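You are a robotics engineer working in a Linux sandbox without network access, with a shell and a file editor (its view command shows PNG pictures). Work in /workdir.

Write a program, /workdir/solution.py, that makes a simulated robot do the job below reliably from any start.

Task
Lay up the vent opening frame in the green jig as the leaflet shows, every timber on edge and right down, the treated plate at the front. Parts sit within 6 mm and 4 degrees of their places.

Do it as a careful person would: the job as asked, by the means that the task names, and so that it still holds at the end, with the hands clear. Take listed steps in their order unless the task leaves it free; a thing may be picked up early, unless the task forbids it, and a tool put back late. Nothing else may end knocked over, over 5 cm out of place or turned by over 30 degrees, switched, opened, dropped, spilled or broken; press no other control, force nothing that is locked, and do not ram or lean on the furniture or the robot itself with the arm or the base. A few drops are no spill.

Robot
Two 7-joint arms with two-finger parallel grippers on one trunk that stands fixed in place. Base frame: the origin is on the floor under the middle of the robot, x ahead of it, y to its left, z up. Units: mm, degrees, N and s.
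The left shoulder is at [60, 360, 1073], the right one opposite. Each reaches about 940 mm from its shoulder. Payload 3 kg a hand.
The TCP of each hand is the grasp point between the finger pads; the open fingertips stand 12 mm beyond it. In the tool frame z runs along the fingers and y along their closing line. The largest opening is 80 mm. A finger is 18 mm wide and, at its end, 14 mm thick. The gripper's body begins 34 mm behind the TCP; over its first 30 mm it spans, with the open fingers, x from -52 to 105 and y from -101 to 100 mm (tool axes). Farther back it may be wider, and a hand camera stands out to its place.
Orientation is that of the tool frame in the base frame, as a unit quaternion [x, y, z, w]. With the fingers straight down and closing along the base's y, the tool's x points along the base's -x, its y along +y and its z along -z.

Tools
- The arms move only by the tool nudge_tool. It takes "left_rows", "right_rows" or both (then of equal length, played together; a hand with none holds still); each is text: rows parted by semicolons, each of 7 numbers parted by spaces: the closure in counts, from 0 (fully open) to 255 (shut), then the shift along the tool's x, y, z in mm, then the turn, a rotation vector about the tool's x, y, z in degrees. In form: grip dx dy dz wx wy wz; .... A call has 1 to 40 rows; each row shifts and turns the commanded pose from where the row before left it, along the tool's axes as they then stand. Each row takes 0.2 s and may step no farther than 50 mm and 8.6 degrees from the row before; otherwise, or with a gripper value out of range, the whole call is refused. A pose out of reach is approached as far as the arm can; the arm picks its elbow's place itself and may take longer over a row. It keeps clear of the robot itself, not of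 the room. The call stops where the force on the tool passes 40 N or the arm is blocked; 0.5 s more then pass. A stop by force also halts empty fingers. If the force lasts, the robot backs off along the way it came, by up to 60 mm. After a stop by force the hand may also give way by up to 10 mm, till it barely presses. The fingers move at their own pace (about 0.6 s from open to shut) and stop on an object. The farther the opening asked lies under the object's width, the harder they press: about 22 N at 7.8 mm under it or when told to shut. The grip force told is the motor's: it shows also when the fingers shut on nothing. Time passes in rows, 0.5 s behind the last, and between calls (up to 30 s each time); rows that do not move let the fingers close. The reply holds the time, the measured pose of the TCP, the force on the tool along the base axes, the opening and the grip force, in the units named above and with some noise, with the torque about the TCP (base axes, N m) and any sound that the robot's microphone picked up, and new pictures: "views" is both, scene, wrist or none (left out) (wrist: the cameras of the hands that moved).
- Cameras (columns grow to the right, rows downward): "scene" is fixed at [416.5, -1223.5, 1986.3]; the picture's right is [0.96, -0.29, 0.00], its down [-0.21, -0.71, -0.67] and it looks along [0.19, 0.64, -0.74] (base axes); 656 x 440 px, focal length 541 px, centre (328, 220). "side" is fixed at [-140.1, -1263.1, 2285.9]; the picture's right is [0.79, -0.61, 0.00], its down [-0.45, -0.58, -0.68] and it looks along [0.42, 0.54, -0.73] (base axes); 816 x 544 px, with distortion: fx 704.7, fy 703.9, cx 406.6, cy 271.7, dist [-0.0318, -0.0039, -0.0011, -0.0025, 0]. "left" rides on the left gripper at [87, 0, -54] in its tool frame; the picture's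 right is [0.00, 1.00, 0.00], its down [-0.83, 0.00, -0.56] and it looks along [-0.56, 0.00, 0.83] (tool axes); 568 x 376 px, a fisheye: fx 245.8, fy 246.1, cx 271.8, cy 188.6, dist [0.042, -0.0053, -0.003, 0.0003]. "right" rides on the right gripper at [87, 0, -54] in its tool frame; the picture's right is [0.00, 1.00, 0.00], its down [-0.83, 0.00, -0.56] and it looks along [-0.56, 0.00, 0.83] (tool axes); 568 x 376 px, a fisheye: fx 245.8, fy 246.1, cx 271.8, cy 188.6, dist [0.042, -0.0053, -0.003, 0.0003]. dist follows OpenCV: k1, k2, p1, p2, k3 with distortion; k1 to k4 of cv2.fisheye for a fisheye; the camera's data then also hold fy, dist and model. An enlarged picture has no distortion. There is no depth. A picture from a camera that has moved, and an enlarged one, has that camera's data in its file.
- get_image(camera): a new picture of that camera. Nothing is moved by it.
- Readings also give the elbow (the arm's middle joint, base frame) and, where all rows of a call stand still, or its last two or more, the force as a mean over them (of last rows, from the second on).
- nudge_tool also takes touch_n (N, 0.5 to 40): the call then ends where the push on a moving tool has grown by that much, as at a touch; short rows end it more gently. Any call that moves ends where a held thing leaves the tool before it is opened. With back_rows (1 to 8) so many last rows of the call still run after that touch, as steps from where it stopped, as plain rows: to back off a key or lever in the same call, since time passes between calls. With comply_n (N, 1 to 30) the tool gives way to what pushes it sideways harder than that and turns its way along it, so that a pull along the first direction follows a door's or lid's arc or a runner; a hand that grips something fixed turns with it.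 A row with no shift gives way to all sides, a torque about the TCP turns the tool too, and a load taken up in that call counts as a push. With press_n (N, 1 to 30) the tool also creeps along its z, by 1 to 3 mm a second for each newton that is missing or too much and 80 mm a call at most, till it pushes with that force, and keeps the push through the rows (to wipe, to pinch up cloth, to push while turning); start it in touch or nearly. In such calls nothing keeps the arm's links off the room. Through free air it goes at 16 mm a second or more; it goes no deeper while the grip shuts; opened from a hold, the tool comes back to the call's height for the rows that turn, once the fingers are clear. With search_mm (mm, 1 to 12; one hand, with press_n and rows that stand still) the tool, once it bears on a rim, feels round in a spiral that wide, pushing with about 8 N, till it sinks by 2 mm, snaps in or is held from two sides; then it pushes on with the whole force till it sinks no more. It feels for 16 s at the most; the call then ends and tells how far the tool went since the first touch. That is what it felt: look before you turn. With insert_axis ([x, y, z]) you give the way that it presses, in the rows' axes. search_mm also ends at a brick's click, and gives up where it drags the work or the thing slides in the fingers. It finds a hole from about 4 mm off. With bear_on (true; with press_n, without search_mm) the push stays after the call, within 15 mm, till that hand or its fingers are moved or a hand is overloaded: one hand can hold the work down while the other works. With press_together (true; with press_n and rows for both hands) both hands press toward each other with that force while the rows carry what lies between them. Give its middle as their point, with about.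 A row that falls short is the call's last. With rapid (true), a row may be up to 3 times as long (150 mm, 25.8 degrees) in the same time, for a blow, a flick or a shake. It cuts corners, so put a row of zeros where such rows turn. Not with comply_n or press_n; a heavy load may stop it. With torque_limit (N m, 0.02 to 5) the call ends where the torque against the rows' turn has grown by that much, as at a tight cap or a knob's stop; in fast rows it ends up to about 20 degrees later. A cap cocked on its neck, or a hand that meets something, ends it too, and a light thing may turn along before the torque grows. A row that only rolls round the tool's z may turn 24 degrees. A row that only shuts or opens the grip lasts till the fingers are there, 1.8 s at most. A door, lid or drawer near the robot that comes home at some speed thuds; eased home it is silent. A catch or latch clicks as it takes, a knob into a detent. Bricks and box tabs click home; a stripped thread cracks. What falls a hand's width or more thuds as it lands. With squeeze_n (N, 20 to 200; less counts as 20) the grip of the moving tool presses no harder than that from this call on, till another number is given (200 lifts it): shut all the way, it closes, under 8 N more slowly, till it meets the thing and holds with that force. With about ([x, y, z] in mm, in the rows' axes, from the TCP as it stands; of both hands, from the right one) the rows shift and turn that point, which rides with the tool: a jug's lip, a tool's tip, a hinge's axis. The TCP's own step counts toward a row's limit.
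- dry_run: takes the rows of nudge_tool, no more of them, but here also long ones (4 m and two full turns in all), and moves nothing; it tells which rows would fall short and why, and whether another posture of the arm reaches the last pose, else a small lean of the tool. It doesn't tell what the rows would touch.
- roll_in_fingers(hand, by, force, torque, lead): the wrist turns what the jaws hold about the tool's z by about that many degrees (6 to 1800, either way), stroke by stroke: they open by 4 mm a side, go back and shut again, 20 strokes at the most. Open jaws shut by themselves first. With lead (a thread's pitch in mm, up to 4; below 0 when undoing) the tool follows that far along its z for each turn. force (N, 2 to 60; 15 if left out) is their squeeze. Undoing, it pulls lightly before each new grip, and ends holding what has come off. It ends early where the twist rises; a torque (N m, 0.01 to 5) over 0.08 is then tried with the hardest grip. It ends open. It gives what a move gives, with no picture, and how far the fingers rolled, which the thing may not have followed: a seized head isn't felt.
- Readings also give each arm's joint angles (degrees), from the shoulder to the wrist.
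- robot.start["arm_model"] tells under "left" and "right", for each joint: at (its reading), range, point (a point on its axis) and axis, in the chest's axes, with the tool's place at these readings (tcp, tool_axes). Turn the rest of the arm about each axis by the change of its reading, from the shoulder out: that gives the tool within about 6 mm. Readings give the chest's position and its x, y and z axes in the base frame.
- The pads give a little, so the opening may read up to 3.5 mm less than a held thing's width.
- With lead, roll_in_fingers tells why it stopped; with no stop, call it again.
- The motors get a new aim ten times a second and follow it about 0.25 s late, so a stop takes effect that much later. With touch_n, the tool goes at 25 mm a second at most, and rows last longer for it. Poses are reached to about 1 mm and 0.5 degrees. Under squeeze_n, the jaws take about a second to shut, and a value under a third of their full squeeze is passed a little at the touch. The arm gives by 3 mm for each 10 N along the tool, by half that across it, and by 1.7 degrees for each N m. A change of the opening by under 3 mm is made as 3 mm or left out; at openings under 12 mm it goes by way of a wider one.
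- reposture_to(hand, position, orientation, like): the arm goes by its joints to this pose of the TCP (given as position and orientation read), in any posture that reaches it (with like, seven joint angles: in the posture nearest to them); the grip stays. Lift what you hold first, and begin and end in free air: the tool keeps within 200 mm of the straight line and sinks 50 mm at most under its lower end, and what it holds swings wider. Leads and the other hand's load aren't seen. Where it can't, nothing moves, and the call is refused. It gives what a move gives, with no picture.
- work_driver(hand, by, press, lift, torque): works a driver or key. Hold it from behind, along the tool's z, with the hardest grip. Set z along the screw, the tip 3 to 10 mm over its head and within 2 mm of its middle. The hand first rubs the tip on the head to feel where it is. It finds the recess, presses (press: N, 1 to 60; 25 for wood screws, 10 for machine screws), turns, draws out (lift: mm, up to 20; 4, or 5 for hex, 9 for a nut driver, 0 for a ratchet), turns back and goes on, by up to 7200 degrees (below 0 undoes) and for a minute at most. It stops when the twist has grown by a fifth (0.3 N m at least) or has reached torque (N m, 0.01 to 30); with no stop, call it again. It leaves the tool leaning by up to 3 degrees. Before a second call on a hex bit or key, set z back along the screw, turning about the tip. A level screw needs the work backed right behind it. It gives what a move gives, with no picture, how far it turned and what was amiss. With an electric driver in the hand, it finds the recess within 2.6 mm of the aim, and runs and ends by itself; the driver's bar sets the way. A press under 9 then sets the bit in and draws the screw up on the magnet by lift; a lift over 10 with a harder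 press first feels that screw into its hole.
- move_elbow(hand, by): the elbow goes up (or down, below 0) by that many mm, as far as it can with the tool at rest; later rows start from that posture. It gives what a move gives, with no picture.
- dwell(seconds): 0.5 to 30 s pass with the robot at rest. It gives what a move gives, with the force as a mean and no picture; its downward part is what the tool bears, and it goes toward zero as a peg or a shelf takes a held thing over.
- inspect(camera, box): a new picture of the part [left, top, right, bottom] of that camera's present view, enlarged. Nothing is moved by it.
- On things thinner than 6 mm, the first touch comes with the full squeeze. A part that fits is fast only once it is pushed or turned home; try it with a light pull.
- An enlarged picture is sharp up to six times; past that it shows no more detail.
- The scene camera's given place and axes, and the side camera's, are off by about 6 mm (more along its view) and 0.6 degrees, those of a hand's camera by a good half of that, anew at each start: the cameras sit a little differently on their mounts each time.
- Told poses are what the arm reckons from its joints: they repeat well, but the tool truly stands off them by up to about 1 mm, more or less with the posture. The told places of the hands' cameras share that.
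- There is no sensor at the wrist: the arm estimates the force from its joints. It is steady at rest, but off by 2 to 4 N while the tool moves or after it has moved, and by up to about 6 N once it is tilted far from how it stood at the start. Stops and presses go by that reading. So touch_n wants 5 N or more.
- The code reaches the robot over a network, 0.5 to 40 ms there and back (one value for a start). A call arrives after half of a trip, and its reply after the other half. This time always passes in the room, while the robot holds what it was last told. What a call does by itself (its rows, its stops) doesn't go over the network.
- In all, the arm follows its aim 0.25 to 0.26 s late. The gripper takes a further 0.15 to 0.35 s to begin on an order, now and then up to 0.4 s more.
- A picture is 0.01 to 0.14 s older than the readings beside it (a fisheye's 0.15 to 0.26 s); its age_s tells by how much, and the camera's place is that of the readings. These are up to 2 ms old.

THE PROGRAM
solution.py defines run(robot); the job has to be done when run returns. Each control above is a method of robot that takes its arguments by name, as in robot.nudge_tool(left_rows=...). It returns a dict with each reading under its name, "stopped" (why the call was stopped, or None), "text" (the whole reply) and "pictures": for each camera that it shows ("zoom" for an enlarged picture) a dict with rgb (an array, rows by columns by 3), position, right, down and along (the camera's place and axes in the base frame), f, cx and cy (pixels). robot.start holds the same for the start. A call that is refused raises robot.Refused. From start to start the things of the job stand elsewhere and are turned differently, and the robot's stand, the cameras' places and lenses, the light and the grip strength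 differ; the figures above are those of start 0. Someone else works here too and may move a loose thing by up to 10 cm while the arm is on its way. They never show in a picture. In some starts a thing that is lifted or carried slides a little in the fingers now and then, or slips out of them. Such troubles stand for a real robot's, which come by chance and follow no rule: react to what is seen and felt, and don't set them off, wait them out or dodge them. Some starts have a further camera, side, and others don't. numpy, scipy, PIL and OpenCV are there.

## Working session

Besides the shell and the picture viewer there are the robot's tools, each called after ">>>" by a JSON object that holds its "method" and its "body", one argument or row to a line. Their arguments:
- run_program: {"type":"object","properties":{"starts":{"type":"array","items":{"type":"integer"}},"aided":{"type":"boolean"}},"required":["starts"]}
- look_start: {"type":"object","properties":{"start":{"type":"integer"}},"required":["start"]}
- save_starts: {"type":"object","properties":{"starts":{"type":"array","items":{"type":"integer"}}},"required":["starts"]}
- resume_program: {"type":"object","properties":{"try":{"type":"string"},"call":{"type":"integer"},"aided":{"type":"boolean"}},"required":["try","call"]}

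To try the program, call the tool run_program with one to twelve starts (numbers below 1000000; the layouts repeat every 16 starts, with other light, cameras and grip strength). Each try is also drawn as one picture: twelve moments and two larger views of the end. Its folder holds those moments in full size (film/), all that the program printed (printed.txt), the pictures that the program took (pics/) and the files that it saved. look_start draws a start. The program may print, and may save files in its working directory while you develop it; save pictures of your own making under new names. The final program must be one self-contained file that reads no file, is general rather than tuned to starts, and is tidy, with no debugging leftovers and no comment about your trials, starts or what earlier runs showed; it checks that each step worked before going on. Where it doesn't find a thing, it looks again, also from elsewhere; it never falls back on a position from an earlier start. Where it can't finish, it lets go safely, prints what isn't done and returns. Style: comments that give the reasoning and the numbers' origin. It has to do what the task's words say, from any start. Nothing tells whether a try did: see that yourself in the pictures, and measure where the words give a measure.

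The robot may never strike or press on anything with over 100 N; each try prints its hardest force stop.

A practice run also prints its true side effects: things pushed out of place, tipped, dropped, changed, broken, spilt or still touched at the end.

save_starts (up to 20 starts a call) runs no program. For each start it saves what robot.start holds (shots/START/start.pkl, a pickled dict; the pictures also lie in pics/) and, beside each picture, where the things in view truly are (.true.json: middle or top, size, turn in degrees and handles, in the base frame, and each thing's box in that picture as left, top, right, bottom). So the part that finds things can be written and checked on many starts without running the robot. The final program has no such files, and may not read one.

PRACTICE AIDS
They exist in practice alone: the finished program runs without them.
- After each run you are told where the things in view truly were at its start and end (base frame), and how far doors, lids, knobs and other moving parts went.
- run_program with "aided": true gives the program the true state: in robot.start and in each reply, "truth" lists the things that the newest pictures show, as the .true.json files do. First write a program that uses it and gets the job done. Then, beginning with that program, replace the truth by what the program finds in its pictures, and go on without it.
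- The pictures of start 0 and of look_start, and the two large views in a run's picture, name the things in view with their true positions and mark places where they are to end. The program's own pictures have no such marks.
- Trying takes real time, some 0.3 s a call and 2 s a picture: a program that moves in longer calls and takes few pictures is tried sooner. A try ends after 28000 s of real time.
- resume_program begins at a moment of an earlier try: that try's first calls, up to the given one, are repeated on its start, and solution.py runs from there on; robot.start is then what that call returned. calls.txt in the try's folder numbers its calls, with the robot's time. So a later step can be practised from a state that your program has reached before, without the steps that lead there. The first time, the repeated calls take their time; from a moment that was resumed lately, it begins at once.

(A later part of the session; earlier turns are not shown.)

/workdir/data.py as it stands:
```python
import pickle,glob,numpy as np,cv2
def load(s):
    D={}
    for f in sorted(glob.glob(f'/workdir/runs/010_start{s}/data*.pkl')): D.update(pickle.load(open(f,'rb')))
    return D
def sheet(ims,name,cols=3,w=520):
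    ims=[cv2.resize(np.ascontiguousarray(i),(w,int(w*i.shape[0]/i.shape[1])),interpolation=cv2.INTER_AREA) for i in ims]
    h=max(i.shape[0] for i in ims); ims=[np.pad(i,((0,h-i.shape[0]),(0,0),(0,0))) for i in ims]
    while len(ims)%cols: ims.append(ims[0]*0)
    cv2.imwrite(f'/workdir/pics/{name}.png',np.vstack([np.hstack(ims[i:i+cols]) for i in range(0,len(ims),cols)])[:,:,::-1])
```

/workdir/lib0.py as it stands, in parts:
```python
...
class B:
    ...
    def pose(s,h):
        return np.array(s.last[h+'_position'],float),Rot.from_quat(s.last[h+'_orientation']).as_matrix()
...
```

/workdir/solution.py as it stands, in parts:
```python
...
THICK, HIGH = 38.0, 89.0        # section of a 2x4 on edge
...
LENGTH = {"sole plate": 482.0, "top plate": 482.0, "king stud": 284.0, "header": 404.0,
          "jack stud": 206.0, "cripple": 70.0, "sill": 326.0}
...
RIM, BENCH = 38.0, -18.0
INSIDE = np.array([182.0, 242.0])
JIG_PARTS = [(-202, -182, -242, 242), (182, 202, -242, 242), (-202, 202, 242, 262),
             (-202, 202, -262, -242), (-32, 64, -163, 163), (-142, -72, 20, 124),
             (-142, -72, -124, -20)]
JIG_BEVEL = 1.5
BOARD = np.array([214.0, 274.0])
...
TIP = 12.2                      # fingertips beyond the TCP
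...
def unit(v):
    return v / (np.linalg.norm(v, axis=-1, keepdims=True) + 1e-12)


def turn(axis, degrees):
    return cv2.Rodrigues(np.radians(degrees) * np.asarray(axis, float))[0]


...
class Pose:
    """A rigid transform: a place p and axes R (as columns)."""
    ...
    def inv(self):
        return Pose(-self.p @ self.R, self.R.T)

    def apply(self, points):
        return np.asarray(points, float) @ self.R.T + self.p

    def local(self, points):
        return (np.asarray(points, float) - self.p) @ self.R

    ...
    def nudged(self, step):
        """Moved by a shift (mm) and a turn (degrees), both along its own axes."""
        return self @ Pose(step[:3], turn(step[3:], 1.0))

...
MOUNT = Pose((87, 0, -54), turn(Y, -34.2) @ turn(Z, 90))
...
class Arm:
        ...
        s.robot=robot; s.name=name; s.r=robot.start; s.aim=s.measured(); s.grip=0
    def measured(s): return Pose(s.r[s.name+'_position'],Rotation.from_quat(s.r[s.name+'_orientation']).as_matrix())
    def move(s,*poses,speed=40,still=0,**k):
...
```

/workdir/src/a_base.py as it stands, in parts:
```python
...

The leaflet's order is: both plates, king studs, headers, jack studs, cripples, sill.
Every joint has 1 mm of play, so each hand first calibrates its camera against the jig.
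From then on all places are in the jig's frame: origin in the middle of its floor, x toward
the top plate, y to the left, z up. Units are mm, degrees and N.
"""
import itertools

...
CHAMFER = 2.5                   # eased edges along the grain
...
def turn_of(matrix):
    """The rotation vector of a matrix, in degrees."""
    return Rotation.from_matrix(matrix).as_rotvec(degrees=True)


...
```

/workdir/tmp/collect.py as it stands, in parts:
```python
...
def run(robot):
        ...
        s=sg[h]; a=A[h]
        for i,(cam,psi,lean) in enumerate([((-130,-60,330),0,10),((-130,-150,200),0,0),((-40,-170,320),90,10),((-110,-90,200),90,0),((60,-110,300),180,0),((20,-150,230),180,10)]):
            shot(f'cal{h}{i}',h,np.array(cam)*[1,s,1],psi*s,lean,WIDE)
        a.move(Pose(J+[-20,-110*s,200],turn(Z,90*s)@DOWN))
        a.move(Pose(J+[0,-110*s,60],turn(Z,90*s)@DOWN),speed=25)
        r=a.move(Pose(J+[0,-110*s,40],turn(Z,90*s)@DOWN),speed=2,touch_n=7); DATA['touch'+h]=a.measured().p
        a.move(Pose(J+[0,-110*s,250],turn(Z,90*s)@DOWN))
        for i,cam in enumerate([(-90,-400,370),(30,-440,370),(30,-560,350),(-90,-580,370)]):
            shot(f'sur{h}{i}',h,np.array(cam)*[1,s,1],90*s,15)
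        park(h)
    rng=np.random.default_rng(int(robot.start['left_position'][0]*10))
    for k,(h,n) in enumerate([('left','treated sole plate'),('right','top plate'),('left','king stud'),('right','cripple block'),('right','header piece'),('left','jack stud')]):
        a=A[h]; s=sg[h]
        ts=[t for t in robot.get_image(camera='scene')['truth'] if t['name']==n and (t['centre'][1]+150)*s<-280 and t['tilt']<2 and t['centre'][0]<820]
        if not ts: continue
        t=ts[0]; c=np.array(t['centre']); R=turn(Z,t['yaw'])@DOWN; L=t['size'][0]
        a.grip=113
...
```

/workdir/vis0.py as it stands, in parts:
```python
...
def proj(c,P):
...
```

```bash
cd /workdir; cat > build.sh <<'E'
#!/bin/sh
# build.sh [extra files]: solution.py = src/*.py (+ extras); lib.py = src/*.py only
cd /workdir; cat src/*.py > lib.py; cat src/*.py "$@" > solution.py; python -c "import solution"
E
chmod +x build.sh
cat > src/b_boxes.py <<'E'

# ---------------------------------------------------------------- boxes

CORNERS = np.array(list(itertools.product((-1.0, 1.0), repeat=3)))


class Box:
    """A cuboid. A timber's x runs along its length, y through it and z up its height."""

    def __init__(self, pose, half, kind=None):
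        self.pose, self.half, self.kind = pose, np.array(half, float), kind
        self.slot = None

    @staticmethod
    def spanning(x0, x1, y0, y1, z0, z1):
        low, high = np.array([x0, y0, z0], float), np.array([x1, y1, z1], float)
        return Box(Pose((low + high) / 2), abs(high - low) / 2)

    @staticmethod
    def timber(kind, pose=Pose()):
        return Box(pose, (LENGTH[kind] / 2, THICK / 2, HIGH / 2), kind)

    def at(self, pose):
        return Box(pose, self.half, self.kind)

    def corners(self):
        return self.pose.apply(CORNERS * self.half)

    def tilt(self):
        return np.degrees(np.arccos(min(1.0, abs(self.pose.R[2, 2]))))


def stacked(boxes):
    return (np.array([b.pose.p for b in boxes]), np.array([b.pose.R for b in boxes]),
            np.array([b.half for b in boxes]))


def gaps(these, those):
    """The clearance of each of these boxes from each of those; below 0 they overlap.

    It is the widest gap along any of the 15 axes that can separate two cuboids.
    """
    (pa, Ra, ha), (pb, Rb, hb) = stacked(these), stacked(those)
    shape = (len(pa), len(pb), 3, 3)
    a = np.broadcast_to(Ra.transpose(0, 2, 1)[:, None], shape)
    b = np.broadcast_to(Rb.transpose(0, 2, 1)[None], shape)
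    crossed = np.cross(a[:, :, :, None], b[:, :, None]).reshape(*shape[:2], 9, 3)
    axes = unit(np.concatenate([a, b, crossed], 2))
    apart = abs(axes @ (pb[None] - pa[:, None])[..., None])
    gap = apart - abs(axes @ Ra[:, None]) @ ha[:, None, :, None] - abs(axes @ Rb) @ hb[..., None]
    return np.where((axes ** 2).sum(-1) > 0.99, gap[..., 0], -np.inf).max(-1)


def hidden(points, eye, boxes, margin=1.5):
    """Which points have one of the boxes between them and the eye."""
    if not boxes:
        return np.zeros(len(points), bool)
    p, R, half = stacked(boxes)
    start = (points[None] - p[:, None]) @ R
    ray = (eye - points) @ R + 1e-9
    near, far = (-half[:, None] - margin - start) / ray, (half[:, None] + margin - start) / ray
    enter, leave = np.minimum(near, far).max(-1), np.maximum(near, far).min(-1)
    # A box that merely touches the point (the first 2 % of the way) doesn't hide it.
    return (np.maximum(enter, 0.02) < np.minimum(leave, 1.0)).any(0)


JIG = [Box.spanning(*part, 0, RIM) for part in JIG_PARTS]
BASE = Box.spanning(-BOARD[0], BOARD[0], -BOARD[1], BOARD[1], BENCH, 0)
TABLE = Box.spanning(-2000, 2000, -2000, 2000, BENCH - 200, BENCH)
FIXED = JIG + [BASE, TABLE]

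E
cat > src/c_view.py <<'E'

# ---------------------------------------------------------------- pictures

# Parts of the fisheye picture to have enlarged, which also takes the distortion out.
WIDE, CLOSE = [100, 0, 444, 300], [130, 20, 414, 304]
TURNS = 12                      # edge directions told apart when searching


class View:
    """An enlarged picture of a hand camera, and where in the jig's frame it was taken."""

    def __init__(self, picture, opening, frame=Pose(), error=np.zeros(6)):
        axes = np.array([picture["right"], picture["down"], picture["along"]]).T
        self.told = Pose(picture["position"], Rotation.from_matrix(axes).as_matrix())
        self.f, self.centre = picture["f"], np.array([picture["cx"], picture["cy"]])
        # In the logarithm an edge is as strong in the hand's shadow as in the light.
        self.log = np.log(cv2.GaussianBlur(picture["rgb"].astype(np.float32), (0, 0), 0.7) + 12)
        self.free = self.past_gripper(opening, MOUNT.nudged(error))
        self.place(frame, error)
        self.maps = None

    def place(self, frame, error):
        self.camera = frame.inv() @ self.told.nudged(error)

    def past_gripper(self, opening, mount):
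        """The pixels that show neither the fingers nor the gripper's body."""
        free = np.ones(self.log.shape[:2], np.uint8)
        for side in (-1, 1):
            finger = [(x, side * (opening / 2 + y), z) for x in (-11, 12)
                      for y, z in ((-1, 13), (16, 13), (-1, -10), (2, -45), (34, -45))]
            outline = self.project(finger, mount).astype(np.int32)
            cv2.fillConvexPoly(free, cv2.convexHull(outline), 0)
        free[int(self.centre[1] + 0.68 * self.f):] = 0      # the body, 34 degrees off the axis
        return cv2.erode(free, np.ones((7, 7)), borderValue=0)

    def project(self, points, camera=None):
        q = (camera or self.camera).local(points)
        return q[..., :2] / np.maximum(q[..., 2:], 1.0) * self.f + self.centre

    def rays(self, pixels):
        flat = (pixels - self.centre) / self.f
        return np.concatenate([flat, np.ones_like(flat[..., :1])], -1) @ self.camera.R.T

    def index(self, pixels):
        last = np.array(self.free.shape[::-1]) - 1
        column, row = np.moveaxis(np.clip(pixels + 0.5, 0, last).astype(int), -1, 0)
        return row, column

    def shows(self, points, blockers=()):
        return (self.free[self.index(self.project(points))] > 0) & ~hidden(
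            points, self.camera.p, blockers)

    def colours(self, pixels):
        grid = pixels.reshape(len(pixels), -1, 2).astype(np.float32)
        found = cv2.remap(self.log, grid, None, cv2.INTER_LINEAR, borderMode=cv2.BORDER_REPLICATE)
        return found.reshape(*pixels.shape[:-1], 3)

    def slopes(self, points, along, span):
        """The colour's slope across edges through the points, at offsets up to span pixels.

        Returns the edges' pixels and normals, the offsets, and the slopes at these.
        """
        pixels = self.project(points)
        tangent = unit(self.project(points + along) - pixels)
        normal = tangent[:, ::-1] * (1, -1)
        offsets = np.linspace(-span - 1, span + 1, int(4 * span) + 5)
        line = pixels[:, None] + offsets[:, None] * normal[:, None]
        profile = np.mean([self.colours(line + k * tangent[:, None]) for k in range(-4, 5, 2)], 0)
        return pixels, normal, offsets[2:-2], (profile[:, 4:] - profile[:, :-4]) / 2

    def edge_maps(self):
        """For each of TURNS directions, how surely (0 to 1) an edge passes each pixel."""
        if self.maps is None:
            gx, gy = (cv2.Sobel(self.log, -1, *d) / 8 for d in ((1, 0), (0, 1)))
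            xx, xy, yy = (cv2.GaussianBlur(g.sum(-1), (0, 0), 1.0)
                          for g in (gx * gx, gx * gy, gy * gy))
            power = np.hypot(xx - yy, 2 * xy)
            direction = np.arctan2(2 * xy, xx - yy) / 2 + np.pi / 2
            sure = power / (power + FAINT ** 2 + 0.5 * cv2.GaussianBlur(power, (0, 0), 2.5))
            self.maps = np.array([
                cv2.dilate(sure * np.cos(direction - k * np.pi / TURNS) ** 16, np.ones((3, 3)))
                for k in range(TURNS)], np.float32)
        return self.maps

    def support(self, points, along):
        """How surely edges pass the points in these directions, and which are in view."""
        pixels = self.project(points)
        step = self.project(points + along) - pixels
        k = np.rint(np.arctan2(step[..., 1], step[..., 0]) * TURNS / np.pi).astype(int) % TURNS
        row, column = self.index(pixels)
        return self.edge_maps()[k, row, column], self.free[row, column] > 0


FAINT = 0.05                    # slope of the log colour per pixel that the grain reaches


def peaks(offsets, strength):
    """The place and height of each row's best peak; those near the middle are preferred."""
    rows = np.arange(len(strength))
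    weighted = strength * np.exp(-0.7 * (offsets / offsets[-1]) ** 2)
    inner = strength[:, 1:-1]
    crest = (inner >= strength[:, :-2]) & (inner >= strength[:, 2:])
    k = (weighted[:, 1:-1] * crest).argmax(1) + 1
    before, top, after = (strength[rows, k + i] for i in (-1, 0, 1))
    shift = np.clip((before - after) / (2 * (before - 2 * top + after) - 1e-9), -1, 1)
    return offsets[k] + shift * (offsets[1] - offsets[0]), top * crest[rows, k - 1]


def robust_fit(residuals, start, scale, stiffness):
    """Least squares that discounts residuals beyond scale; stiffness holds weak unknowns."""
    x = np.array(start, float)
    for _ in range(4):
        r = residuals(x)
        J = np.array([(residuals(x + 0.05 * e) - r) / 0.05 for e in np.eye(len(x))]).T
        weighted = J.T / (1 + (r / scale) ** 2)
        hold = np.diag(np.broadcast_to(stiffness, x.shape))
        x -= np.linalg.solve(weighted @ J + hold, weighted @ r + hold @ (x - start))
    return x


# ---------------------------------------------------------------- finding the jig

def spot_jig(view, heights):
    """The jig's frame within some mm, from its blue-green parts; None if it isn't in view."""
    step = 4.0
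    best, frame = 0.45, None    # the jig itself matches by 0.7 and more
    xs, ys = np.arange(-212, 213, step), np.arange(-272, 273, step)
    pattern = np.zeros((len(xs), len(ys)), np.float32)
    for x0, x1, y0, y1 in JIG_PARTS:
        pattern[np.ix_((xs > x0) & (xs < x1), (ys > y0) & (ys < y1))] = 1
    span = np.arange(-500, 501, step)
    grid = np.stack(np.meshgrid(span, span, [RIM], indexing="ij"), -1)[:, :, 0]
    ray = view.rays(np.array(view.free.shape[::-1]) / 2)
    for height, heading in itertools.product(heights, range(-30, 31, 2)):
        middle = view.camera.p + ray * (height - view.camera.p[2]) / ray[2]
        plane = Pose(middle, turn(Z, heading))
        pixels = view.project(plane.apply(grid))
        red, green, blue = np.moveaxis(view.colours(pixels), -1, 0)
        painted = ((green > red + 0.1) & (blue > red - 0.05)).astype(np.float32)
        painted[view.free[view.index(pixels)] == 0] = pattern.mean()
        _, match, _, (j, i) = cv2.minMaxLoc(
            cv2.matchTemplate(painted, pattern, cv2.TM_CCOEFF_NORMED))
        if match > best:
            best, frame = match, plane @ Pose((span[i] - xs[0], span[j] - ys[0], 0))
    return frame


def jig_edges(eye):
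    """Points on the outlines of the green parts as seen from eye, with outward normals.

    A side that faces the eye ends on the floor; one that doesn't, at its bevelled top.
    """
    points, outward = [], []
    for part, axis, side in itertools.product(JIG, (0, 1), (-1, 1)):
        along, out = np.eye(3)[axis], side * np.eye(3)[1 - axis]
        reach = part.half[axis] - 8
        edge = part.pose.p + out * part.half + np.outer(np.arange(-reach, reach, 8), along)
        inside = (abs(edge[0, :2]) <= INSIDE + 1).all()
        facing = (eye - edge[0]) @ out / eye[2]
        if part.half[axis] < 15 or 0 < facing < 0.08 or (facing > 0 and not inside):
            continue
        if facing > 0:
            edge[:, 2] = 0
        else:
            edge[:, 2] = RIM
            edge += JIG_BEVEL * (unit(out - facing * Z) - out - Z)
        clear = ~hidden(edge + out, eye, [b for b in JIG if b is not part])
        points.append(edge[clear])
        outward.append(np.tile(out, (clear.sum(), 1)))
    return np.concatenate(points), np.concatenate(outward)


def calibrate(views, frame, height_known):
    """Fits the jig's frame and the camera's mounting error to the jig's edges in the views.

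    Returns both, with the median miss in pixels. The camera's height on the hand and the
    jig's height can hardly be told apart, so one of them is held.
    """
    def settle(x):
        moved = frame.nudged([*x[:3], 0, 0, x[3]])
        for view in views:
            view.place(moved, x[4:10])
        return moved

    def residuals(x):
        settle(x)
        # Glare makes bright areas bleed over dark ones by the same amount at every edge.
        return np.concatenate([((view.project(points) - pixels) * normal).sum(1) + x[10]
                               for view, points, pixels, normal in found])

    x = np.zeros(11)
    stiffness = [1e-4, 1e-4, 1e6 if height_known else 1e-4, 1e-4] + [0.05] * 3 + [1.0] * 4
    for span in (12, 8, 5, 3, 2):
        settle(x)
        found = []
        for view in views:
            points, out = jig_edges(view.camera.p)
            pixels, normal, offsets, slopes = view.slopes(points, np.cross(out, Z), span)
            # The paint has the least red, so red rises outward.
            sign = np.sign(((view.project(points + out) - pixels) * normal).sum(1))[:, None]
            red = np.exp(view.colours(pixels[:, None] + offsets[:, None] * normal[:, None]))[..., 0]
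            shift, height = peaks(offsets, slopes[..., 0] * sign * np.sqrt(red / 100))
            good = view.shows(points) & (height > FAINT)
            found.append((view, points[good], (pixels + shift[:, None] * normal)[good],
                          (normal * sign)[good]))
        x = robust_fit(residuals, x, span / 4, stiffness)
    return settle(x), x[4:10], np.median(abs(residuals(x)))

E
./build.sh; cat > t_cal.py <<'E'
from lib import *; from data import *; import time,pickle
C={}
for s in (0,1,3,5,6,9,10,13):
    D=load(s)
    for h in('right','left'):
        t=time.time()
        V=[View(D[f'cal{h}{i}']['pic'],80) for i in range(6)]
        f0=spot_jig(V[0],range(778,860,20)); 
        f1,e1,m1=calibrate(V[:3],f0,False)
        z=D['touch'+h][2]-TIP-RIM
        f,e,m=calibrate(V,Pose([*f1.p[:2],z],f1.R),True)
        f2,e2,m2=calibrate([V[0],V[2],V[4]],Pose([*f1.p[:2],z],f1.R),True)
        C[s,h]=(f.p,f.R,e)
        print(s,h[0],f0.p.round(),round(f0.heading()),'|',f1.p.round(1),'|',f.p.round(2),round(f.heading(),2),e.round(2),round(m,2),'|',(f2.p-f.p).round(1)[:2],(e2-e).round(1)[:3],round(time.time()-t))
pickle.dump(C,open('tmp/cal.pkl','wb'))
E
python t_cal.py
```

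```text
0 r [ 706. -148.  818.] 0 | [ 710.9 -149.1  812.4] | [ 710.89 -149.17  818.  ] -0.09 [ 0.48  1.56 11.32 -0.05  0.06 -0.03] 0.25 | [-0.   0.2] [ 0.2 -0.2  0.2] 1
0 l [ 704. -147.  818.] 0 | [ 709.8 -150.7  828.5] | [ 709.78 -150.58  817.8 ] -0.03 [-2.11  2.89  4.68 -0.14  0.07 -0.33] 0.34 | [-1.5 -0.6] [ 3.1  0.8 -0.4] 1
1 r [ 711. -148.  818.] 0 | [ 710.5 -148.4  812.4] | [ 710.97 -148.75  818.1 ] 0.11 [ 2.09  0.26  2.78  0.09  0.06 -0.27] 0.29 | [-0.4  0.4] [-0.3  0.1  0.2] 1
1 l [ 709. -145.  818.] 0 | [ 708.3 -150.   819.1] | [ 709.3  -149.69  818.1 ] -0.18 [-2.04 -2.   -1.65 -0.05 -0.52  0.22] 0.27 | [-1.1 -0.5] [ 1.9  0.9 -0.1] 1
3 r [ 710. -151.  818.] 0 | [ 711.1 -150.   823.8] | [ 710.62 -150.2   818.1 ] 0.23 [ 1.54 -2.59  2.22 -0.28 -0.16 -0.3 ] 0.23 | [-0.7  0.6] [-1.5  0.4  0.3] 1
3 l [ 706. -153.  818.] 0 | [ 711.6 -149.5  819.5] | [ 712.22 -149.15  818.6 ] -0.08 [ 3.04  3.23  2.91  0.03 -0.01 -0.01] 0.33 | [-1.7 -0.9] [ 3.   0.7 -0.1] 1
5 r [ 710. -146.  798.] 0 | [ 702.6 -140.8  825.6] | [ 711.51 -149.77  817.6 ] 0.0 [ 0.99  2.07 -0.54 -0.2  -0.08 -0.03] 0.25 | [0.3 0. ] [ 0.6 -0.4  0.3] 1
5 l [ 714. -149.  798.] 0 | [ 710.6 -149.2  820.5] | [ 710.75 -149.02  817.6 ] -0.08 [-2.33 -0.77 -4.    0.05  0.46 -0.09] 0.28 | [-1.1 -0.7] [ 2.3  0.8 -0.1] 1
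6 r [ 712. -142.  798.] 0 | [ 709.6 -149.8  808.4] | [ 710.34 -149.87  817.5 ] -0.26 [ 0.29  4.69 -6.82  0.23 -0.11  0.37] 0.3 | [-0.9  0.4] [-0.2 -0.6  0. ] 1
6 l [ 712. -152.  798.] -2 | [ 709.2 -151.1  817. ] | [ 709.72 -150.81  818.1 ] 0.03 [ 0.77 -1.79 -2.58 -0.48  0.15 -0.08] 0.27 | [-0.5 -0.3] [ 0.9  0.3 -0. ] 1
9 r [ 711. -146.  818.] 0 | [ 712.4 -149.5  816.7] | [ 712.75 -149.79  819.  ] -0.12 [-2.47  1.83 -0.24  0.21 -0.16 -0.37] 0.24 | [-0.6  0.5] [-0.7 -0.1  0.1] 1
9 l [ 715. -150.  798.] 0 | [ 711.9 -148.5  818.5] | [ 711.13 -148.69  817.8 ] 0.22 [ 2.96  0.67 -6.68  0.14  0.17 -0.65] 0.3 | [1.3 0.5] [-2.1  0.2  0.6] 1
10 r [ 709. -152.  818.] 0 | [ 710.5 -149.9  818.5] | [ 709.89 -149.87  818.1 ] 0.06 [ 2.52  4.07  0.78  0.42 -0.11 -0.17] 0.23 | [0.5 0.1] [ 0.3 -0.2  0.2] 1
10 l [ 709. -151.  798.] 0 | [ 707.9 -151.8  810. ] | [ 710.24 -151.27  818.  ] -0.18 [ 1.3  -0.35 -1.45 -0.43  0.25 -0.13] 0.29 | [-1.7 -0.8] [ 2.3  0.7 -0.2] 1
13 r [ 714. -157.  798.] 0 | [ 712.7 -149.4  820. ] | [ 712.52 -149.33  819.2 ] 0.11 [ 3.95  0.74 -6.79 -0.14  0.11  0.05] 0.29 | [0.2 0.1] [ 0.1 -0.1  0. ] 1
13 l [ 707. -152.  818.] 0 | [ 710.7 -149.8  823.8] | [ 710.84 -149.56  818.2 ] -0.02 [ 1.56  1.03  5.23  0.15  0.08 -0.46] 0.29 | [-0.8 -0.6] [ 2.3  0.7 -0.3] 1
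```

```bash
cd /workdir; cat > t_cal.py <<'E'
from lib import *; from data import *; import time,pickle
C={}
for s in (0,1,3,5,6,9,10,13):
    D=load(s)
    for h in('right','left'):
        V=[View(D[f'cal{h}{i}']['pic'],80) for i in range(6)]
        f0=spot_jig(V[0],range(778,860,20)); 
        z=D['touch'+h][2]-TIP-RIM
        f1,e1,m1=calibrate(V[:3],f0,False); f1=Pose([*f1.p[:2],z],f1.R)
        f,e,m=calibrate([V[i] for i in(0,1,2,3,5)],f1,True)
        f2,e2,m2=calibrate(V,f1,True)
        C[s,h]=(f.p,f.R,e)
        print(s,h[0],f.p.round(2),round(f.heading(),2),e.round(2),round(m,2),'|',(f2.p-f.p).round(1)[:2],(e2-e).round(1)[:3], 'tool-cam',(Pose(*D[f'cal{h}4']['tool']).inv()@V[4].told).p.round(1))
pickle.dump(C,open('tmp/cal.pkl','wb'))
E
python t_cal.py; grep off runs/010_start0/printed.txt | head -5
```

```text
0 r [ 710.74 -149.25  818.  ] -0.08 [ 0.62  1.57 11.27 -0.02  0.05 -0.02] 0.25 | [0.2 0.1] [-0.1 -0.   0.1] tool-cam [ 86.1  -0.5 -53.5]
0 l [ 709.76 -150.75  817.8 ] -0.08 [-2.18  2.38  4.53 -0.25  0.07 -0.28] 0.35 | [0.  0.2] [0.1 0.5 0.2] tool-cam [ 85.8   0.7 -52.9]
1 r [ 710.83 -148.77  818.1 ] 0.08 [ 2.19  0.13  2.7   0.09  0.06 -0.24] 0.27 | [0.1 0. ] [-0.1  0.1  0.1] tool-cam [ 87.   -0.8 -53.3]
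1 l [ 709.2  -149.75  818.1 ] -0.21 [-2.11 -2.01 -1.68 -0.05 -0.53  0.24] 0.28 | [0.1 0.1] [0.1 0.  0. ] tool-cam [ 85.9  -0.5 -52.9]
3 r [ 710.53 -150.13  818.1 ] 0.23 [ 1.61 -2.62  2.16 -0.27 -0.16 -0.3 ] 0.25 | [ 0.1 -0.1] [-0.1  0.   0.1] tool-cam [ 86.6   0.7 -53.5]
3 l [ 711.98 -149.29  818.6 ] -0.13 [ 2.92  3.39  2.84  0.08 -0.04  0.  ] 0.29 | [0.2 0.1] [ 0.1 -0.2  0.1] tool-cam [ 86.9  -0.1 -53.3]
5 r [ 711.47 -149.76  817.6 ] 0.02 [ 1.05  2.11 -0.54 -0.19 -0.08 -0.05] 0.26 | [ 0. -0.] [-0.1 -0.  -0. ] tool-cam [ 87.1  -0.2 -53.6]
5 l [ 710.58 -149.13  817.6 ] -0.11 [-2.41 -0.69 -4.05  0.08  0.44 -0.08] 0.25 | [0.2 0.1] [ 0.1 -0.1  0.1] tool-cam [ 87.2  -1.  -53.1]
6 r [ 710.3  -149.76  817.5 ] -0.28 [ 0.21  4.85 -6.86  0.27 -0.09  0.43] 0.28 | [ 0.  -0.1] [ 0.1 -0.2  0. ] tool-cam [ 85.9  -0.7 -53.6]
6 l [ 709.72 -150.87  818.1 ] 0.03 [ 0.72 -1.85 -2.63 -0.5   0.15 -0.07] 0.27 | [-0.   0.1] [0.  0.1 0.1] tool-cam [ 85.9   0.8 -53.2]
9 r [ 712.62 -149.77  819.  ] -0.11 [-2.4   1.87 -0.27  0.24 -0.15 -0.37] 0.22 | [ 0.1 -0. ] [-0.1 -0.   0. ] tool-cam [ 87.5  -0.  -53.6]
9 l [ 711.08 -148.57  817.8 ] 0.2 [ 2.93  0.74 -6.66  0.16  0.18 -0.62] 0.32 | [ 0.1 -0.1] [ 0.  -0.1 -0. ] tool-cam [ 86.7  -1.1 -52.8]
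10 r [ 709.77 -149.98  818.1 ] 0.04 [ 2.61  4.01  0.73  0.44 -0.12 -0.15] 0.25 | [0.1 0.1] [-0.1  0.1  0.1] tool-cam [ 86.   -0.2 -53.8]
10 l [ 710.03 -151.29  818.  ] -0.21 [ 1.24 -0.34 -1.52 -0.4   0.22 -0.11] 0.27 | [0.2 0. ] [ 0.1 -0.   0.1] tool-cam [ 86.3   0.9 -52.8]
13 r [ 712.35 -149.53  819.2 ] 0.05 [ 4.15  0.4  -6.94 -0.15  0.09  0.11] 0.28 | [0.2 0.2] [-0.2  0.3  0.2] tool-cam [ 87.2  -0.4 -53.3]
13 l [ 710.8  -149.56  818.2 ] -0.04 [ 1.46  0.96  5.21  0.14  0.09 -0.43] 0.33 | [0. 0.] [0.1 0.1 0. ] tool-cam [ 86.3  -0.7 -53.1]
#off right [ 710. -260.  858.] [ 711. -260.  868.] stopped in row 8 (right hand): the force on the tool changed by as much as was asked; the commanded pose now lies on the row's line, as far along as the tool got [-1.5, 33.8, 11.3, 102.4, -9.0, 44.4, -75.6]
#off left [ 656.  -90. 1080.] [ 654.  -84. 1081.] None [31.0, 58.5, 15.0, 25.3, -6.8, 104.8, 38.9]
#off left [710. -40. 858.] [711. -41. 868.] stopped in row 9 (left hand): the force on the tool changed by as much as was asked; the commanded pose now lies on the row's line, as far along as the tool got [17.8, 55.2, 21.6, 67.0, -20.4, 60.8, -49.4]
#off left [ 450.  600. 1120.] [ 453.  600. 1120.] None [-30.5, -16.7, -0.9, 129.3, -0.3, 67.9, -31.6]
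#off left [ 698.  264. 1020.] [ 699.  265. 1019.] None [-11.3, 21.0, 22.4, 99.7, -9.2, 61.2, 11.5]
```

```bash
cd /workdir; python - <<'E'
from lib import *; from data import *
np.set_printoptions(suppress=True,linewidth=200)
for s in (0,6):
    D=load(s)
    for h in('right','left'):
        for k in [f'cal{h}{i}' for i in range(6)]+[f'sur{h}1']+[k for k in D if k[:4]=='shut' and D[k]['hand']==h][:2]:
            v=View(D[k]['pic'],80); m=Pose(*D[k]['tool']).inv()@v.told
            print(s,k,m.p.round(2),turn_of(MOUNT.R.T@m.R).round(2))
E
```

```text
0 calright0 [ 87.06   0.59 -53.31] [ 0.04  0.06 -0.06]
0 calright1 [ 87.51   0.59 -53.35] [-0.06  0.09 -0.02]
0 calright2 [ 86.08   0.71 -53.59] [-0.05 -0.02 -0.11]
0 calright3 [ 86.     0.89 -53.6 ] [-0.03 -0.02 -0.02]
0 calright4 [ 86.11  -0.49 -53.53] [-0.08 -0.   -0.08]
0 calright5 [ 85.8   -0.4  -53.64] [-0.06 -0.04 -0.05]
0 surright1 [ 85.91   0.51 -53.96] [-0.08  0.03 -0.05]
0 shut1 [ 87.35   0.36 -53.49] [0.06 0.06 0.01]
0 shut3 [ 87.27   0.66 -53.43] [-0.02  0.05 -0.05]
0 calleft0 [ 87.2   -0.75 -53.14] [-0.    0.12 -0.08]
0 calleft1 [ 87.2  -0.6 -53.2] [-0.02  0.15  0.02]
0 calleft2 [ 86.13  -0.9  -53.21] [ 0.03 -0.02 -0.13]
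0 calleft3 [ 85.95  -0.85 -52.75] [-0.    0.03 -0.05]
0 calleft4 [ 85.81   0.68 -52.92] [-0.07 -0.01  0.06]
0 calleft5 [ 86.03   0.64 -53.19] [-0.01 -0.01 -0.12]
0 surleft1 [ 86.05  -0.8  -53.31] [ 0.08  0.01 -0.06]
0 shut0 [ 87.05  -0.68 -53.05] [ 0.01  0.11 -0.1 ]
0 shut5 [ 87.15  -0.56 -53.52] [ 0.05  0.01 -0.05]
6 calright0 [ 87.33   0.17 -53.32] [ 0.09  0.02 -0.  ]
6 calright1 [ 87.32   0.56 -53.48] [-0.02 -0.07  0.04]
6 calright2 [ 86.13   0.59 -53.8 ] [ 0.05 -0.02 -0.01]
6 calright3 [ 86.12   0.62 -53.42] [0.04 0.06 0.06]
6 calright4 [ 85.9   -0.68 -53.6 ] [-0.12  0.07 -0.01]
6 calright5 [ 85.93  -0.52 -53.82] [-0.03  0.07  0.06]
6 surright1 [ 86.     0.48 -53.74] [ 0.05  0.02 -0.01]
6 shut1 [ 87.59   0.55 -53.6 ] [ 0.01 -0.01 -0.05]
6 shut3 [ 87.12   0.2  -53.3 ] [ 0.    0.03 -0.02]
6 calleft0 [ 87.16  -0.54 -53.1 ] [ 0.13 -0.07 -0.04]
6 calleft1 [ 87.5   -0.72 -53.1 ] [ 0.01 -0.06 -0.02]
6 calleft2 [ 86.03  -0.66 -53.2 ] [-0.02 -0.12 -0.01]
6 calleft3 [ 85.97  -0.87 -53.18] [-0.07 -0.   -0.05]
6 calleft4 [ 85.89   0.76 -53.24] [-0.06 -0.05  0.04]
6 calleft5 [ 85.63   0.76 -53.06] [-0.12  0.    0.12]
6 surleft1 [ 86.23  -0.7  -53.14] [-0.13 -0.06  0.02]
6 shut0 [ 87.37  -0.62 -53.2 ] [ 0.08 -0.05  0.02]
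6 shut5 [ 87.12  -0.34 -53.23] [ 0.01 -0.1   0.01]
```

```bash
cd /workdir; python - <<'E'
from lib import *; from data import *
np.set_printoptions(suppress=True,linewidth=200)
for s in (0,1,3,6,9,13):
    D=load(s)
    for h in('right','left'):
        V=[View(D[f'cal{h}{i}']['pic'],80) for i in range(6)]
        z=D['touch'+h][2]-TIP-RIM; f1=Pose([710,-150,z])
        f,e,m=calibrate(V,f1,True)
        for i,v in enumerate(V): v.told=Pose(*D[f'cal{h}{i}']['tool'])@MOUNT
        f2,e2,m2=calibrate(V,f1,True)
        for i,v in enumerate(V): v.told.R=View(D[f'cal{h}{i}']['pic'],80).told.R
        f3,e3,m3=calibrate(V,f1,True)
        print(s,h[0],f.p.round(1),e.round(1)[:3],round(m,2),'|',f2.p.round(1),e2.round(1)[:3],round(m2,2),'|',f3.p.round(1),round(m3,2))
r=pickle.load(open('runs/004_start4/R1z.pkl','rb')); print([k for k in r])
E
```

```text
0 r [ 710.9 -149.2  818. ] [ 0.5  1.6 11.3] 0.25 | [ 711.7 -149.9  818. ] [ 0.7  1.8 11.8] 0.3 | [ 711.4 -149.6  818. ] 0.22
0 l [ 709.8 -150.6  817.8] [-2.1  2.9  4.7] 0.34 | [ 710.5 -150.2  817.8] [-2.2  2.   5.8] 0.4 | [ 710.5 -150.   817.8] 0.35
1 r [ 711.  -148.7  818.1] [2.1 0.3 2.8] 0.29 | [ 711.1 -149.7  818.1] [2.2 0.3 3.5] 0.29 | [ 710.9 -149.6  818.1] 0.25
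1 l [ 709.3 -149.7  818.1] [-2.  -2.  -1.7] 0.27 | [ 710.5 -149.7  818.1] [-2.4 -2.2 -0.6] 0.28 | [ 710.1 -150.   818.1] 0.28
3 r [ 710.6 -150.2  818.1] [ 1.5 -2.6  2.2] 0.23 | [ 711.  -149.6  818.1] [ 1.4 -2.1  2.8] 0.26 | [ 710.6 -149.8  818.1] 0.22
3 l [ 712.2 -149.1  818.6] [3.  3.2 2.9] 0.33 | [ 711.8 -148.9  818.6] [3.  3.3 3.6] 0.39 | [ 711.9 -149.1  818.6] 0.32
6 r [ 710.3 -149.9  817.5] [ 0.3  4.7 -6.8] 0.3 | [ 711.7 -150.1  817.5] [ 0.2  4.6 -6.4] 0.39 | [ 710.9 -150.3  817.5] 0.29
6 l [ 709.7 -150.8  818.1] [ 0.8 -1.8 -2.6] 0.26 | [ 710.9 -150.   818.1] [ 1.  -1.4 -1.6] 0.26 | [ 710.4 -150.3  818.1] 0.3
9 r [ 712.7 -149.8  819. ] [-2.5  1.8 -0.2] 0.24 | [ 712. -150.  819.] [-2.6  2.1  0.3] 0.25 | [ 712.  -150.1  819. ] 0.25
9 l [ 711.1 -148.7  817.8] [ 3.   0.7 -6.7] 0.3 | [ 711.2 -149.9  817.8] [ 2.7  0.1 -5.7] 0.3 | [ 711.2 -149.7  817.8] 0.32
13 r [ 712.5 -149.3  819.2] [ 4.   0.7 -6.8] 0.29 | [ 711.9 -149.5  819.2] [ 3.8  0.7 -6.3] 0.31 | [ 712.1 -149.7  819.2] 0.33
13 l [ 710.8 -149.6  818.2] [1.6 1.  5.2] 0.29 | [ 710.7 -149.9  818.2] [1.6 0.7 5.9] 0.31 | [ 711.  -150.3  818.2] 0.31
['stopped', 'text', '1.28 times; it has an f, cx and cy of its own', 'pictures']
```

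```bash
cd /workdir; python - <<'E'
import re
s=open('src/c_view.py').read()
s=s.replace('''    def __init__(self, picture, opening, frame=Pose(), error=np.zeros(6)):
        axes = np.array([picture["right"], picture["down"], picture["along"]]).T
        self.told = Pose(picture["position"], Rotation.from_matrix(axes).as_matrix())
''','''    def __init__(self, picture, tcp, opening, frame=Pose(), error=np.zeros(6)):
        axes = np.array([picture["right"], picture["down"], picture["along"]]).T
        axes = Rotation.from_matrix(axes).as_matrix()
        # The camera's place is reckoned from the TCP, so that eye and hand share their errors.
        self.told = Pose(tcp + axes @ MOUNT.R.T @ MOUNT.p, axes)
''')
open('src/c_view.py','w').write(s)
E
cat > src/d_timbers.py <<'E'

# ---------------------------------------------------------------- finding timbers

@functools.lru_cache(None)
def outline(kind):
    """Points along a timber's 12 edges, in its own frame.

    With them come the edge's direction, the normals of its two faces and its chamfer.
    A cripple is a short length of 2x4 with its grain, and so its chamfers, upright.
    """
    half, grain, rows = Box.timber(kind).half, 2 if kind == "cripple" else 0, []
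    for axis, s, t in itertools.product(range(3), (-1, 1), (-1, 1)):
        along, one, other = np.roll(np.eye(3), -axis, 0) * [[1], [s], [t]]
        reach = half[axis] - 7
        for u in np.linspace(-reach, reach, int(np.clip(reach / 7, 4, 16))):
            rows.append([(one + other) * half + u * along, along, one, other,
                         np.full(3, CHAMFER * (axis == grain))])
    return np.array(rows).transpose(1, 0, 2)


def evidence(kind, p, R, views, blockers=(), only=slice(None)):
    """For each pose (p, R): the support that the views give each edge point, and its weight.

    The edges round the upper face count most: the others are often shaded or covered.
    """
    points, along, one, other, chamfer = (a[only] for a in outline(kind))
    turned = R.transpose(0, 2, 1)
    points = (points - 0.4 * chamfer * (one + other)) @ turned + p[:, None]
    along, one, other = along @ turned, one @ turned, other @ turned
    total, count = 0.0, 0.0
    for view in views:
        sight = view.camera.p - points
        support, seen = view.support(points, along)
        seen &= ((sight * one).sum(-1) > 0) | ((sight * other).sum(-1) > 0)
        if blockers:
            seen &= ~hidden(points.reshape(-1, 3), view.camera.p, blockers).reshape(seen.shape)
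        total, count = total + support * seen, count + seen
    upper = np.maximum(one[..., 2], other[..., 2]) > 0.6
    return total / np.maximum(count, 1), np.minimum(count, 2) * np.where(upper, 0.5, 0.15)


def merit(kind, p, R, views, blockers=()):
    """Edges that are seen speak for a pose, edges that are missing against it."""
    support, weight = evidence(kind, p, R, views, blockers)
    _, along, *_ = outline(kind)
    # The ends alone tell the kinds apart, so they weigh more than their length.
    stretch = np.where(along[:, 0] > 0, LENGTH[kind] / (along[:, 0] > 0).sum() * 4, 20.0)
    return ((support - 0.3) * weight * stretch).sum(-1)


def refine(timber, views, blockers=(), spans=(6, 4, 2.5), free=(0, 1, 2, 3, 4, 5)):
    """Moves the timber till its edges lie on those in the views.

    Only the free ones of its six motions are fitted. Also returns which share of the edge
    points round its upper face was found.
    """
    points, along, one, other, chamfer = outline(timber.kind)
    pose, basis = timber.pose, np.eye(6)[list(free)]
    for span in spans:
        found, hits = [], []
        upper = np.maximum(one @ pose.R[2], other @ pose.R[2]) > 0.6
        for view in views:
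            sight = unit(pose.local(view.camera.p) - points)
            first, second = (sight * one).sum(1, keepdims=True), (sight * other).sum(1, keepdims=True)
            # A chamfer has two edges. Both are looked for together, if both can be seen.
            a, b = points - chamfer * other, points - chamfer * one
            bevel = first + second > 0
            a, b = np.where(bevel | (first > 0), a, b), np.where(bevel | (second > 0), b, a)
            seen = (np.maximum(first, second)[:, 0] > 0.03) & view.shows(pose.apply(a), blockers)
            if not seen.any():
                continue
            way = along[seen] @ pose.R.T
            pixels, normal, offsets, slopes = view.slopes(pose.apply(a[seen]), way, span)
            twin = view.slopes(pose.apply(b[seen]), way, span)[3]
            strength = sum(np.sqrt(np.linalg.norm(s, axis=-1)) for s in (slopes, twin)) / 2
            shift, height = peaks(offsets, strength)
            sure = height ** 4 / (height ** 4 + FAINT ** 2)
            hits.append((sure > 0.3)[upper[seen]])
            found.append((view, a[seen], pixels + shift[:, None] * normal,
                          normal * (sure * np.where(upper[seen], 1.0, 0.5))[:, None]))
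        if not found:
            return timber, 0.0

        def residuals(x):
            moved = pose.nudged(x @ basis)
            return np.concatenate([((view.project(moved.apply(a)) - pixels) * normal).sum(1)
                                   for view, a, pixels, normal in found])

        pose = pose.nudged(robust_fit(residuals, np.zeros(len(basis)), span / 4, 0.1) @ basis)
    hits = np.concatenate(hits)
    return timber.at(pose), hits.sum() / max(len(hits), 1)


def straight_edges(views, region):
    """The straight edges within the region that several views agree on, best first.

    An edge in one view spans a plane; two such planes meet in a line, which the other
    views must bear out. Each comes as its two end points.
    """
    fans = []
    for view in views:
        gray = np.clip((view.log[..., 1:].mean(-1) - 2.5) * 80, 0, 255).astype(np.uint8)
        ends = cv2.createLineSegmentDetector(cv2.LSD_REFINE_STD, 0.8, 0.6, 1.0).detect(gray)[0]
        ends = np.zeros((0, 2, 2)) if ends is None else ends.reshape(-1, 2, 2)
        long = np.linalg.norm(ends[:, 0] - ends[:, 1], axis=1) > 22
        fans.append(unit(view.rays(ends[long & (view.free[view.index(ends.mean(1))] > 0)])))
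    lines = []
    for (one, rays), (other, others) in itertools.permutations(zip(views, fans), 2):
        normals = unit(np.cross(others[:, 0], others[:, 1]))
        depth = (normals @ (other.camera.p - one.camera.p)) / (rays @ normals.T + 1e-9)
        ends = one.camera.p + depth.transpose(0, 2, 1)[..., None] * rays[:, None]
        sight = unit(ends.mean(2) - other.camera.p)
        within = (sight[..., None, :] * others).sum(-1).min(-1) > (others[:, 0] * others[:, 1]).sum(-1)
        across = abs(unit(np.cross(rays[:, 0], rays[:, 1])) @ normals.T) < np.cos(np.radians(6))
        inside = (abs(region.pose.local(ends)) < region.half).all((-1, -2))
        level = abs(unit(ends[:, :, 1] - ends[:, :, 0])[..., 2]) < 0.7
        lines.append(ends[within & across & inside & level])
    lines = np.concatenate(lines)
    way = lines[:, 1:] - lines[:, :1]
    points = lines[:, :1] + np.linspace(0, 1, 10)[:, None] * way
    agreed = sum((support - 0.4) * seen for support, seen in
                 (view.support(points, unit(way)) for view in views)).mean(1)
    worth = agreed * np.sqrt(np.linalg.norm(way[:, 0], axis=1))
    kept = []
    while len(kept) < 150 and len(worth) and worth.max() > 1.5:
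        start, end = lines[worth.argmax()]
        kept.append((start, end))
        beside = np.linalg.norm(np.cross(lines - start, unit(end - start)), axis=-1).max(1)
        worth[(beside < 6) & (abs((lines.mean(1) - start) @ unit(end - start)) < 200)] = 0
    return kept


def guesses(kind, start, end, views):
    """The best poses of a timber that has this line as one of its edges."""
    half, way, middle = Box.timber(kind).half, unit(end - start), (start + end) / 2
    side = unit(np.cross(Z, way))
    rolls = np.array([turn(way, a) for a in range(0, 360, 5)]) @ np.array([way, side, np.cross(way, side)]).T
    for axis in (0, 2) if kind == "cripple" else (0,):
        if np.linalg.norm(end - start) > 2 * half[axis] + 25:
            continue
        R = np.tile(np.roll(rolls, axis, 2), (2, 1, 1))
        corner = np.repeat(np.roll([[0, 1, 1], [0, -1, 1]], axis, 1), len(rolls), 0) * (half - 1)
        p = middle - (R @ corner[..., None])[..., 0]
        points, along, *_ = outline(kind)
        near = (along[:, axis] > 0) & (abs(points[:, axis]) < 60)
        support, weight = evidence(kind, p, R, views, only=near)
        score = ((support - 0.3) * weight).sum(1)
        score[p[:, 2] - abs(R[:, 2]) @ half < BENCH - 10] = -np.inf
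        for _ in range(2):
            k = score.argmax()
            if score[k] > 0:
                slid = p[k] + np.outer(np.arange(-half[axis], half[axis], 3.0), way)
                merits = merit(kind, slid, np.tile(R[k], (len(slid), 1, 1)), views)
                yield merits.max(), Pose(slid[merits.argmax()], R[k])
            score[np.linalg.norm(p - p[k], axis=1) < 15] = -np.inf


def search(kinds, views, region, known):
    """Finds timbers of these kinds (one for each entry at most) in the region, however they lie."""
    solids = FIXED + known
    hopefuls = []
    for start, end in straight_edges(views, region):
        if gaps([Box(Pose((start + end) / 2), (0, 0, 0))], JIG + known).min() > 2:
            hopefuls += [(score, Box.timber(kind, pose)) for kind in set(kinds)
                         for score, pose in guesses(kind, start, end, views)]
    fitted = []
    for kind in set(kinds):
        tried = []
        for _, guess in sorted((h for h in hopefuls if h[1].kind == kind), key=lambda h: -h[0]):
            if len(tried) < 25 and gaps([guess], solids).min() > -9 and not any(
                    same_place(guess, other, 7) for other in tried):
                tried.append(guess)
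                fitted.append(refine(guess, views, solids[:len(JIG)] + known)[0])
    kinds, found = list(kinds), []
    while fitted:
        fitted = [t for t in fitted if t.kind in kinds and gaps([t], solids + found).min() > -5]
        scores = [merit(t.kind, t.pose.p[None], t.pose.R[None], views, JIG + known + found)[0]
                  for t in fitted]
        if not scores or max(scores) < 20:
            break
        found.append(fitted.pop(np.argmax(scores)))
        found[-1].score = max(scores)
        kinds.remove(found[-1].kind)
    return found


def same_place(one, other, tolerance):
    apart = np.linalg.norm(one.corners()[:, None] - other.corners(), axis=-1)
    return apart.min(1).max() < tolerance

E
sed -i 's/^import itertools/import functools\nimport itertools/' src/a_base.py
./build.sh
cat >> data.py <<'E'
KIND={'treated sole plate':'sole plate','top plate':'top plate','king stud':'king stud','header piece':'header','jack stud':'jack stud','cripple block':'cripple','rough sill':'sill'}
def pinhole(c,f=230,n=640):
    from vis0 import proj
    R=np.array([c['right'],c['down'],c['along']]); u,v=np.meshgrid(np.arange(n),np.arange(480))
    P=np.stack([(u-n/2)/f,(v-260)/f,u*0+1.],-1)@R*100+c['position']; uv=proj(c,P).astype('f')
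    o={k:c[k] for k in('position','right','down','along')}; o.update(f=f,cx=n/2,cy=260,rgb=cv2.remap(c['rgb'],uv[...,0],uv[...,1],cv2.INTER_CUBIC))
    return o,(cv2.remap(np.ones(c['rgb'].shape[:2],'f'),uv[...,0],uv[...,1],1)>.99)&(o['rgb'].max(-1)>3)
def view(D,k,cal):
    import lib
    d=D[k]; p,R,e=cal[d['hand']]; c=d['pic']; m=None
    if 'model' in c: c,m=pinhole(c)
    v=lib.View(c,d['tool'][0],d['width'],lib.Pose(p,R),e); v.rgb=c['rgb']
    if m is not None: v.free&=cv2.erode(m.astype(np.uint8),np.ones((7,7)))
    return v
def cals(s):
    C=pickle.load(open('/workdir/tmp/cal.pkl','rb')); return {h:C[s,h] for h in('left','right')}
def draw(v,boxes,col=(255,0,0),im=None):
    import lib
    im=v.rgb.copy() if im is None else im
    for b in boxes:
        q=v.project(b.corners())
        for i in range(8):
            for k in(1,2,4):
                if i&k==0: cv2.line(im,tuple((q[i]*8).astype(int).clip(-1e6,1e6).astype(int).tolist()),tuple((q[i|k]*8).astype(int).clip(-1e6,1e6).astype(int).tolist()),col,1,cv2.LINE_AA,3)
    return im
J0=np.array([710,-150,818.])
E
cat > t_cal.py <<'E'
from lib import *; from data import *; import time,pickle
C={}
for s in (0,1,3,5,6,9,10,13):
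    D=load(s)
    for h in('right','left'):
        V=[View(D[f'cal{h}{i}']['pic'],D[f'cal{h}{i}']['tool'][0],80) for i in range(6)]
        f,e,m=calibrate(V,Pose([710,-150,D['touch'+h][2]-TIP-RIM]),True)
        C[s,h]=(f.p,f.R,e)
pickle.dump(C,open('tmp/cal.pkl','wb'))
E
python t_cal.py
cat > t_sur.py <<'E'
from lib import *; from data import *; import time,sys
np.set_printoptions(suppress=True,linewidth=200)
for s in map(int,sys.argv[1:]):
    D=load(s); cal=cals(s); ims=[]
    for h,sg in(('right',-1),('left',1)):
        t=time.time()
        V=[view(D,f'sur{h}{i}',cal) for i in range(4)]
        T={str(x):x for i in range(4) for x in D[f'sur{h}{i}']['truth'] if x['name'] in KIND and (x['centre'][1]+150)*sg>0}.values()
        kinds=['top plate','king stud','king stud','header','header','jack stud','jack stud','cripple','cripple','cripple','sill']
        F=search(kinds,V,Box.spanning(-400,400,sg*270,sg*720,BENCH-5,140),[])
        out=[]
        for b in F:
            x=min(T,key=lambda x:np.linalg.norm(np.array(x['centre'])-J0-b.pose.p)); d=b.pose.p+J0-x['centre']
            ok=LENGTH[KIND[x['name']]]==LENGTH[b.kind] and np.linalg.norm(d)<4 and b.tilt()<4
            out.append(f"{b.kind[:3]} {b.score:.0f}"+('' if ok else f" BAD{d.round()} t{b.tilt():.0f}"))
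        print(s,h[0],len(T),round(time.time()-t),' | '.join(out))
        ims+=[draw(V[1],F),np.dstack([V[1].edge_maps().max(0)*255]*3).astype(np.uint8)]
    sheet(ims,'a',2,800)
E
python t_sur.py 0
```

```text
0 r 6 4 top 541
0 l 6 5 top 464 BAD[-2. -4.  0.] t6
```

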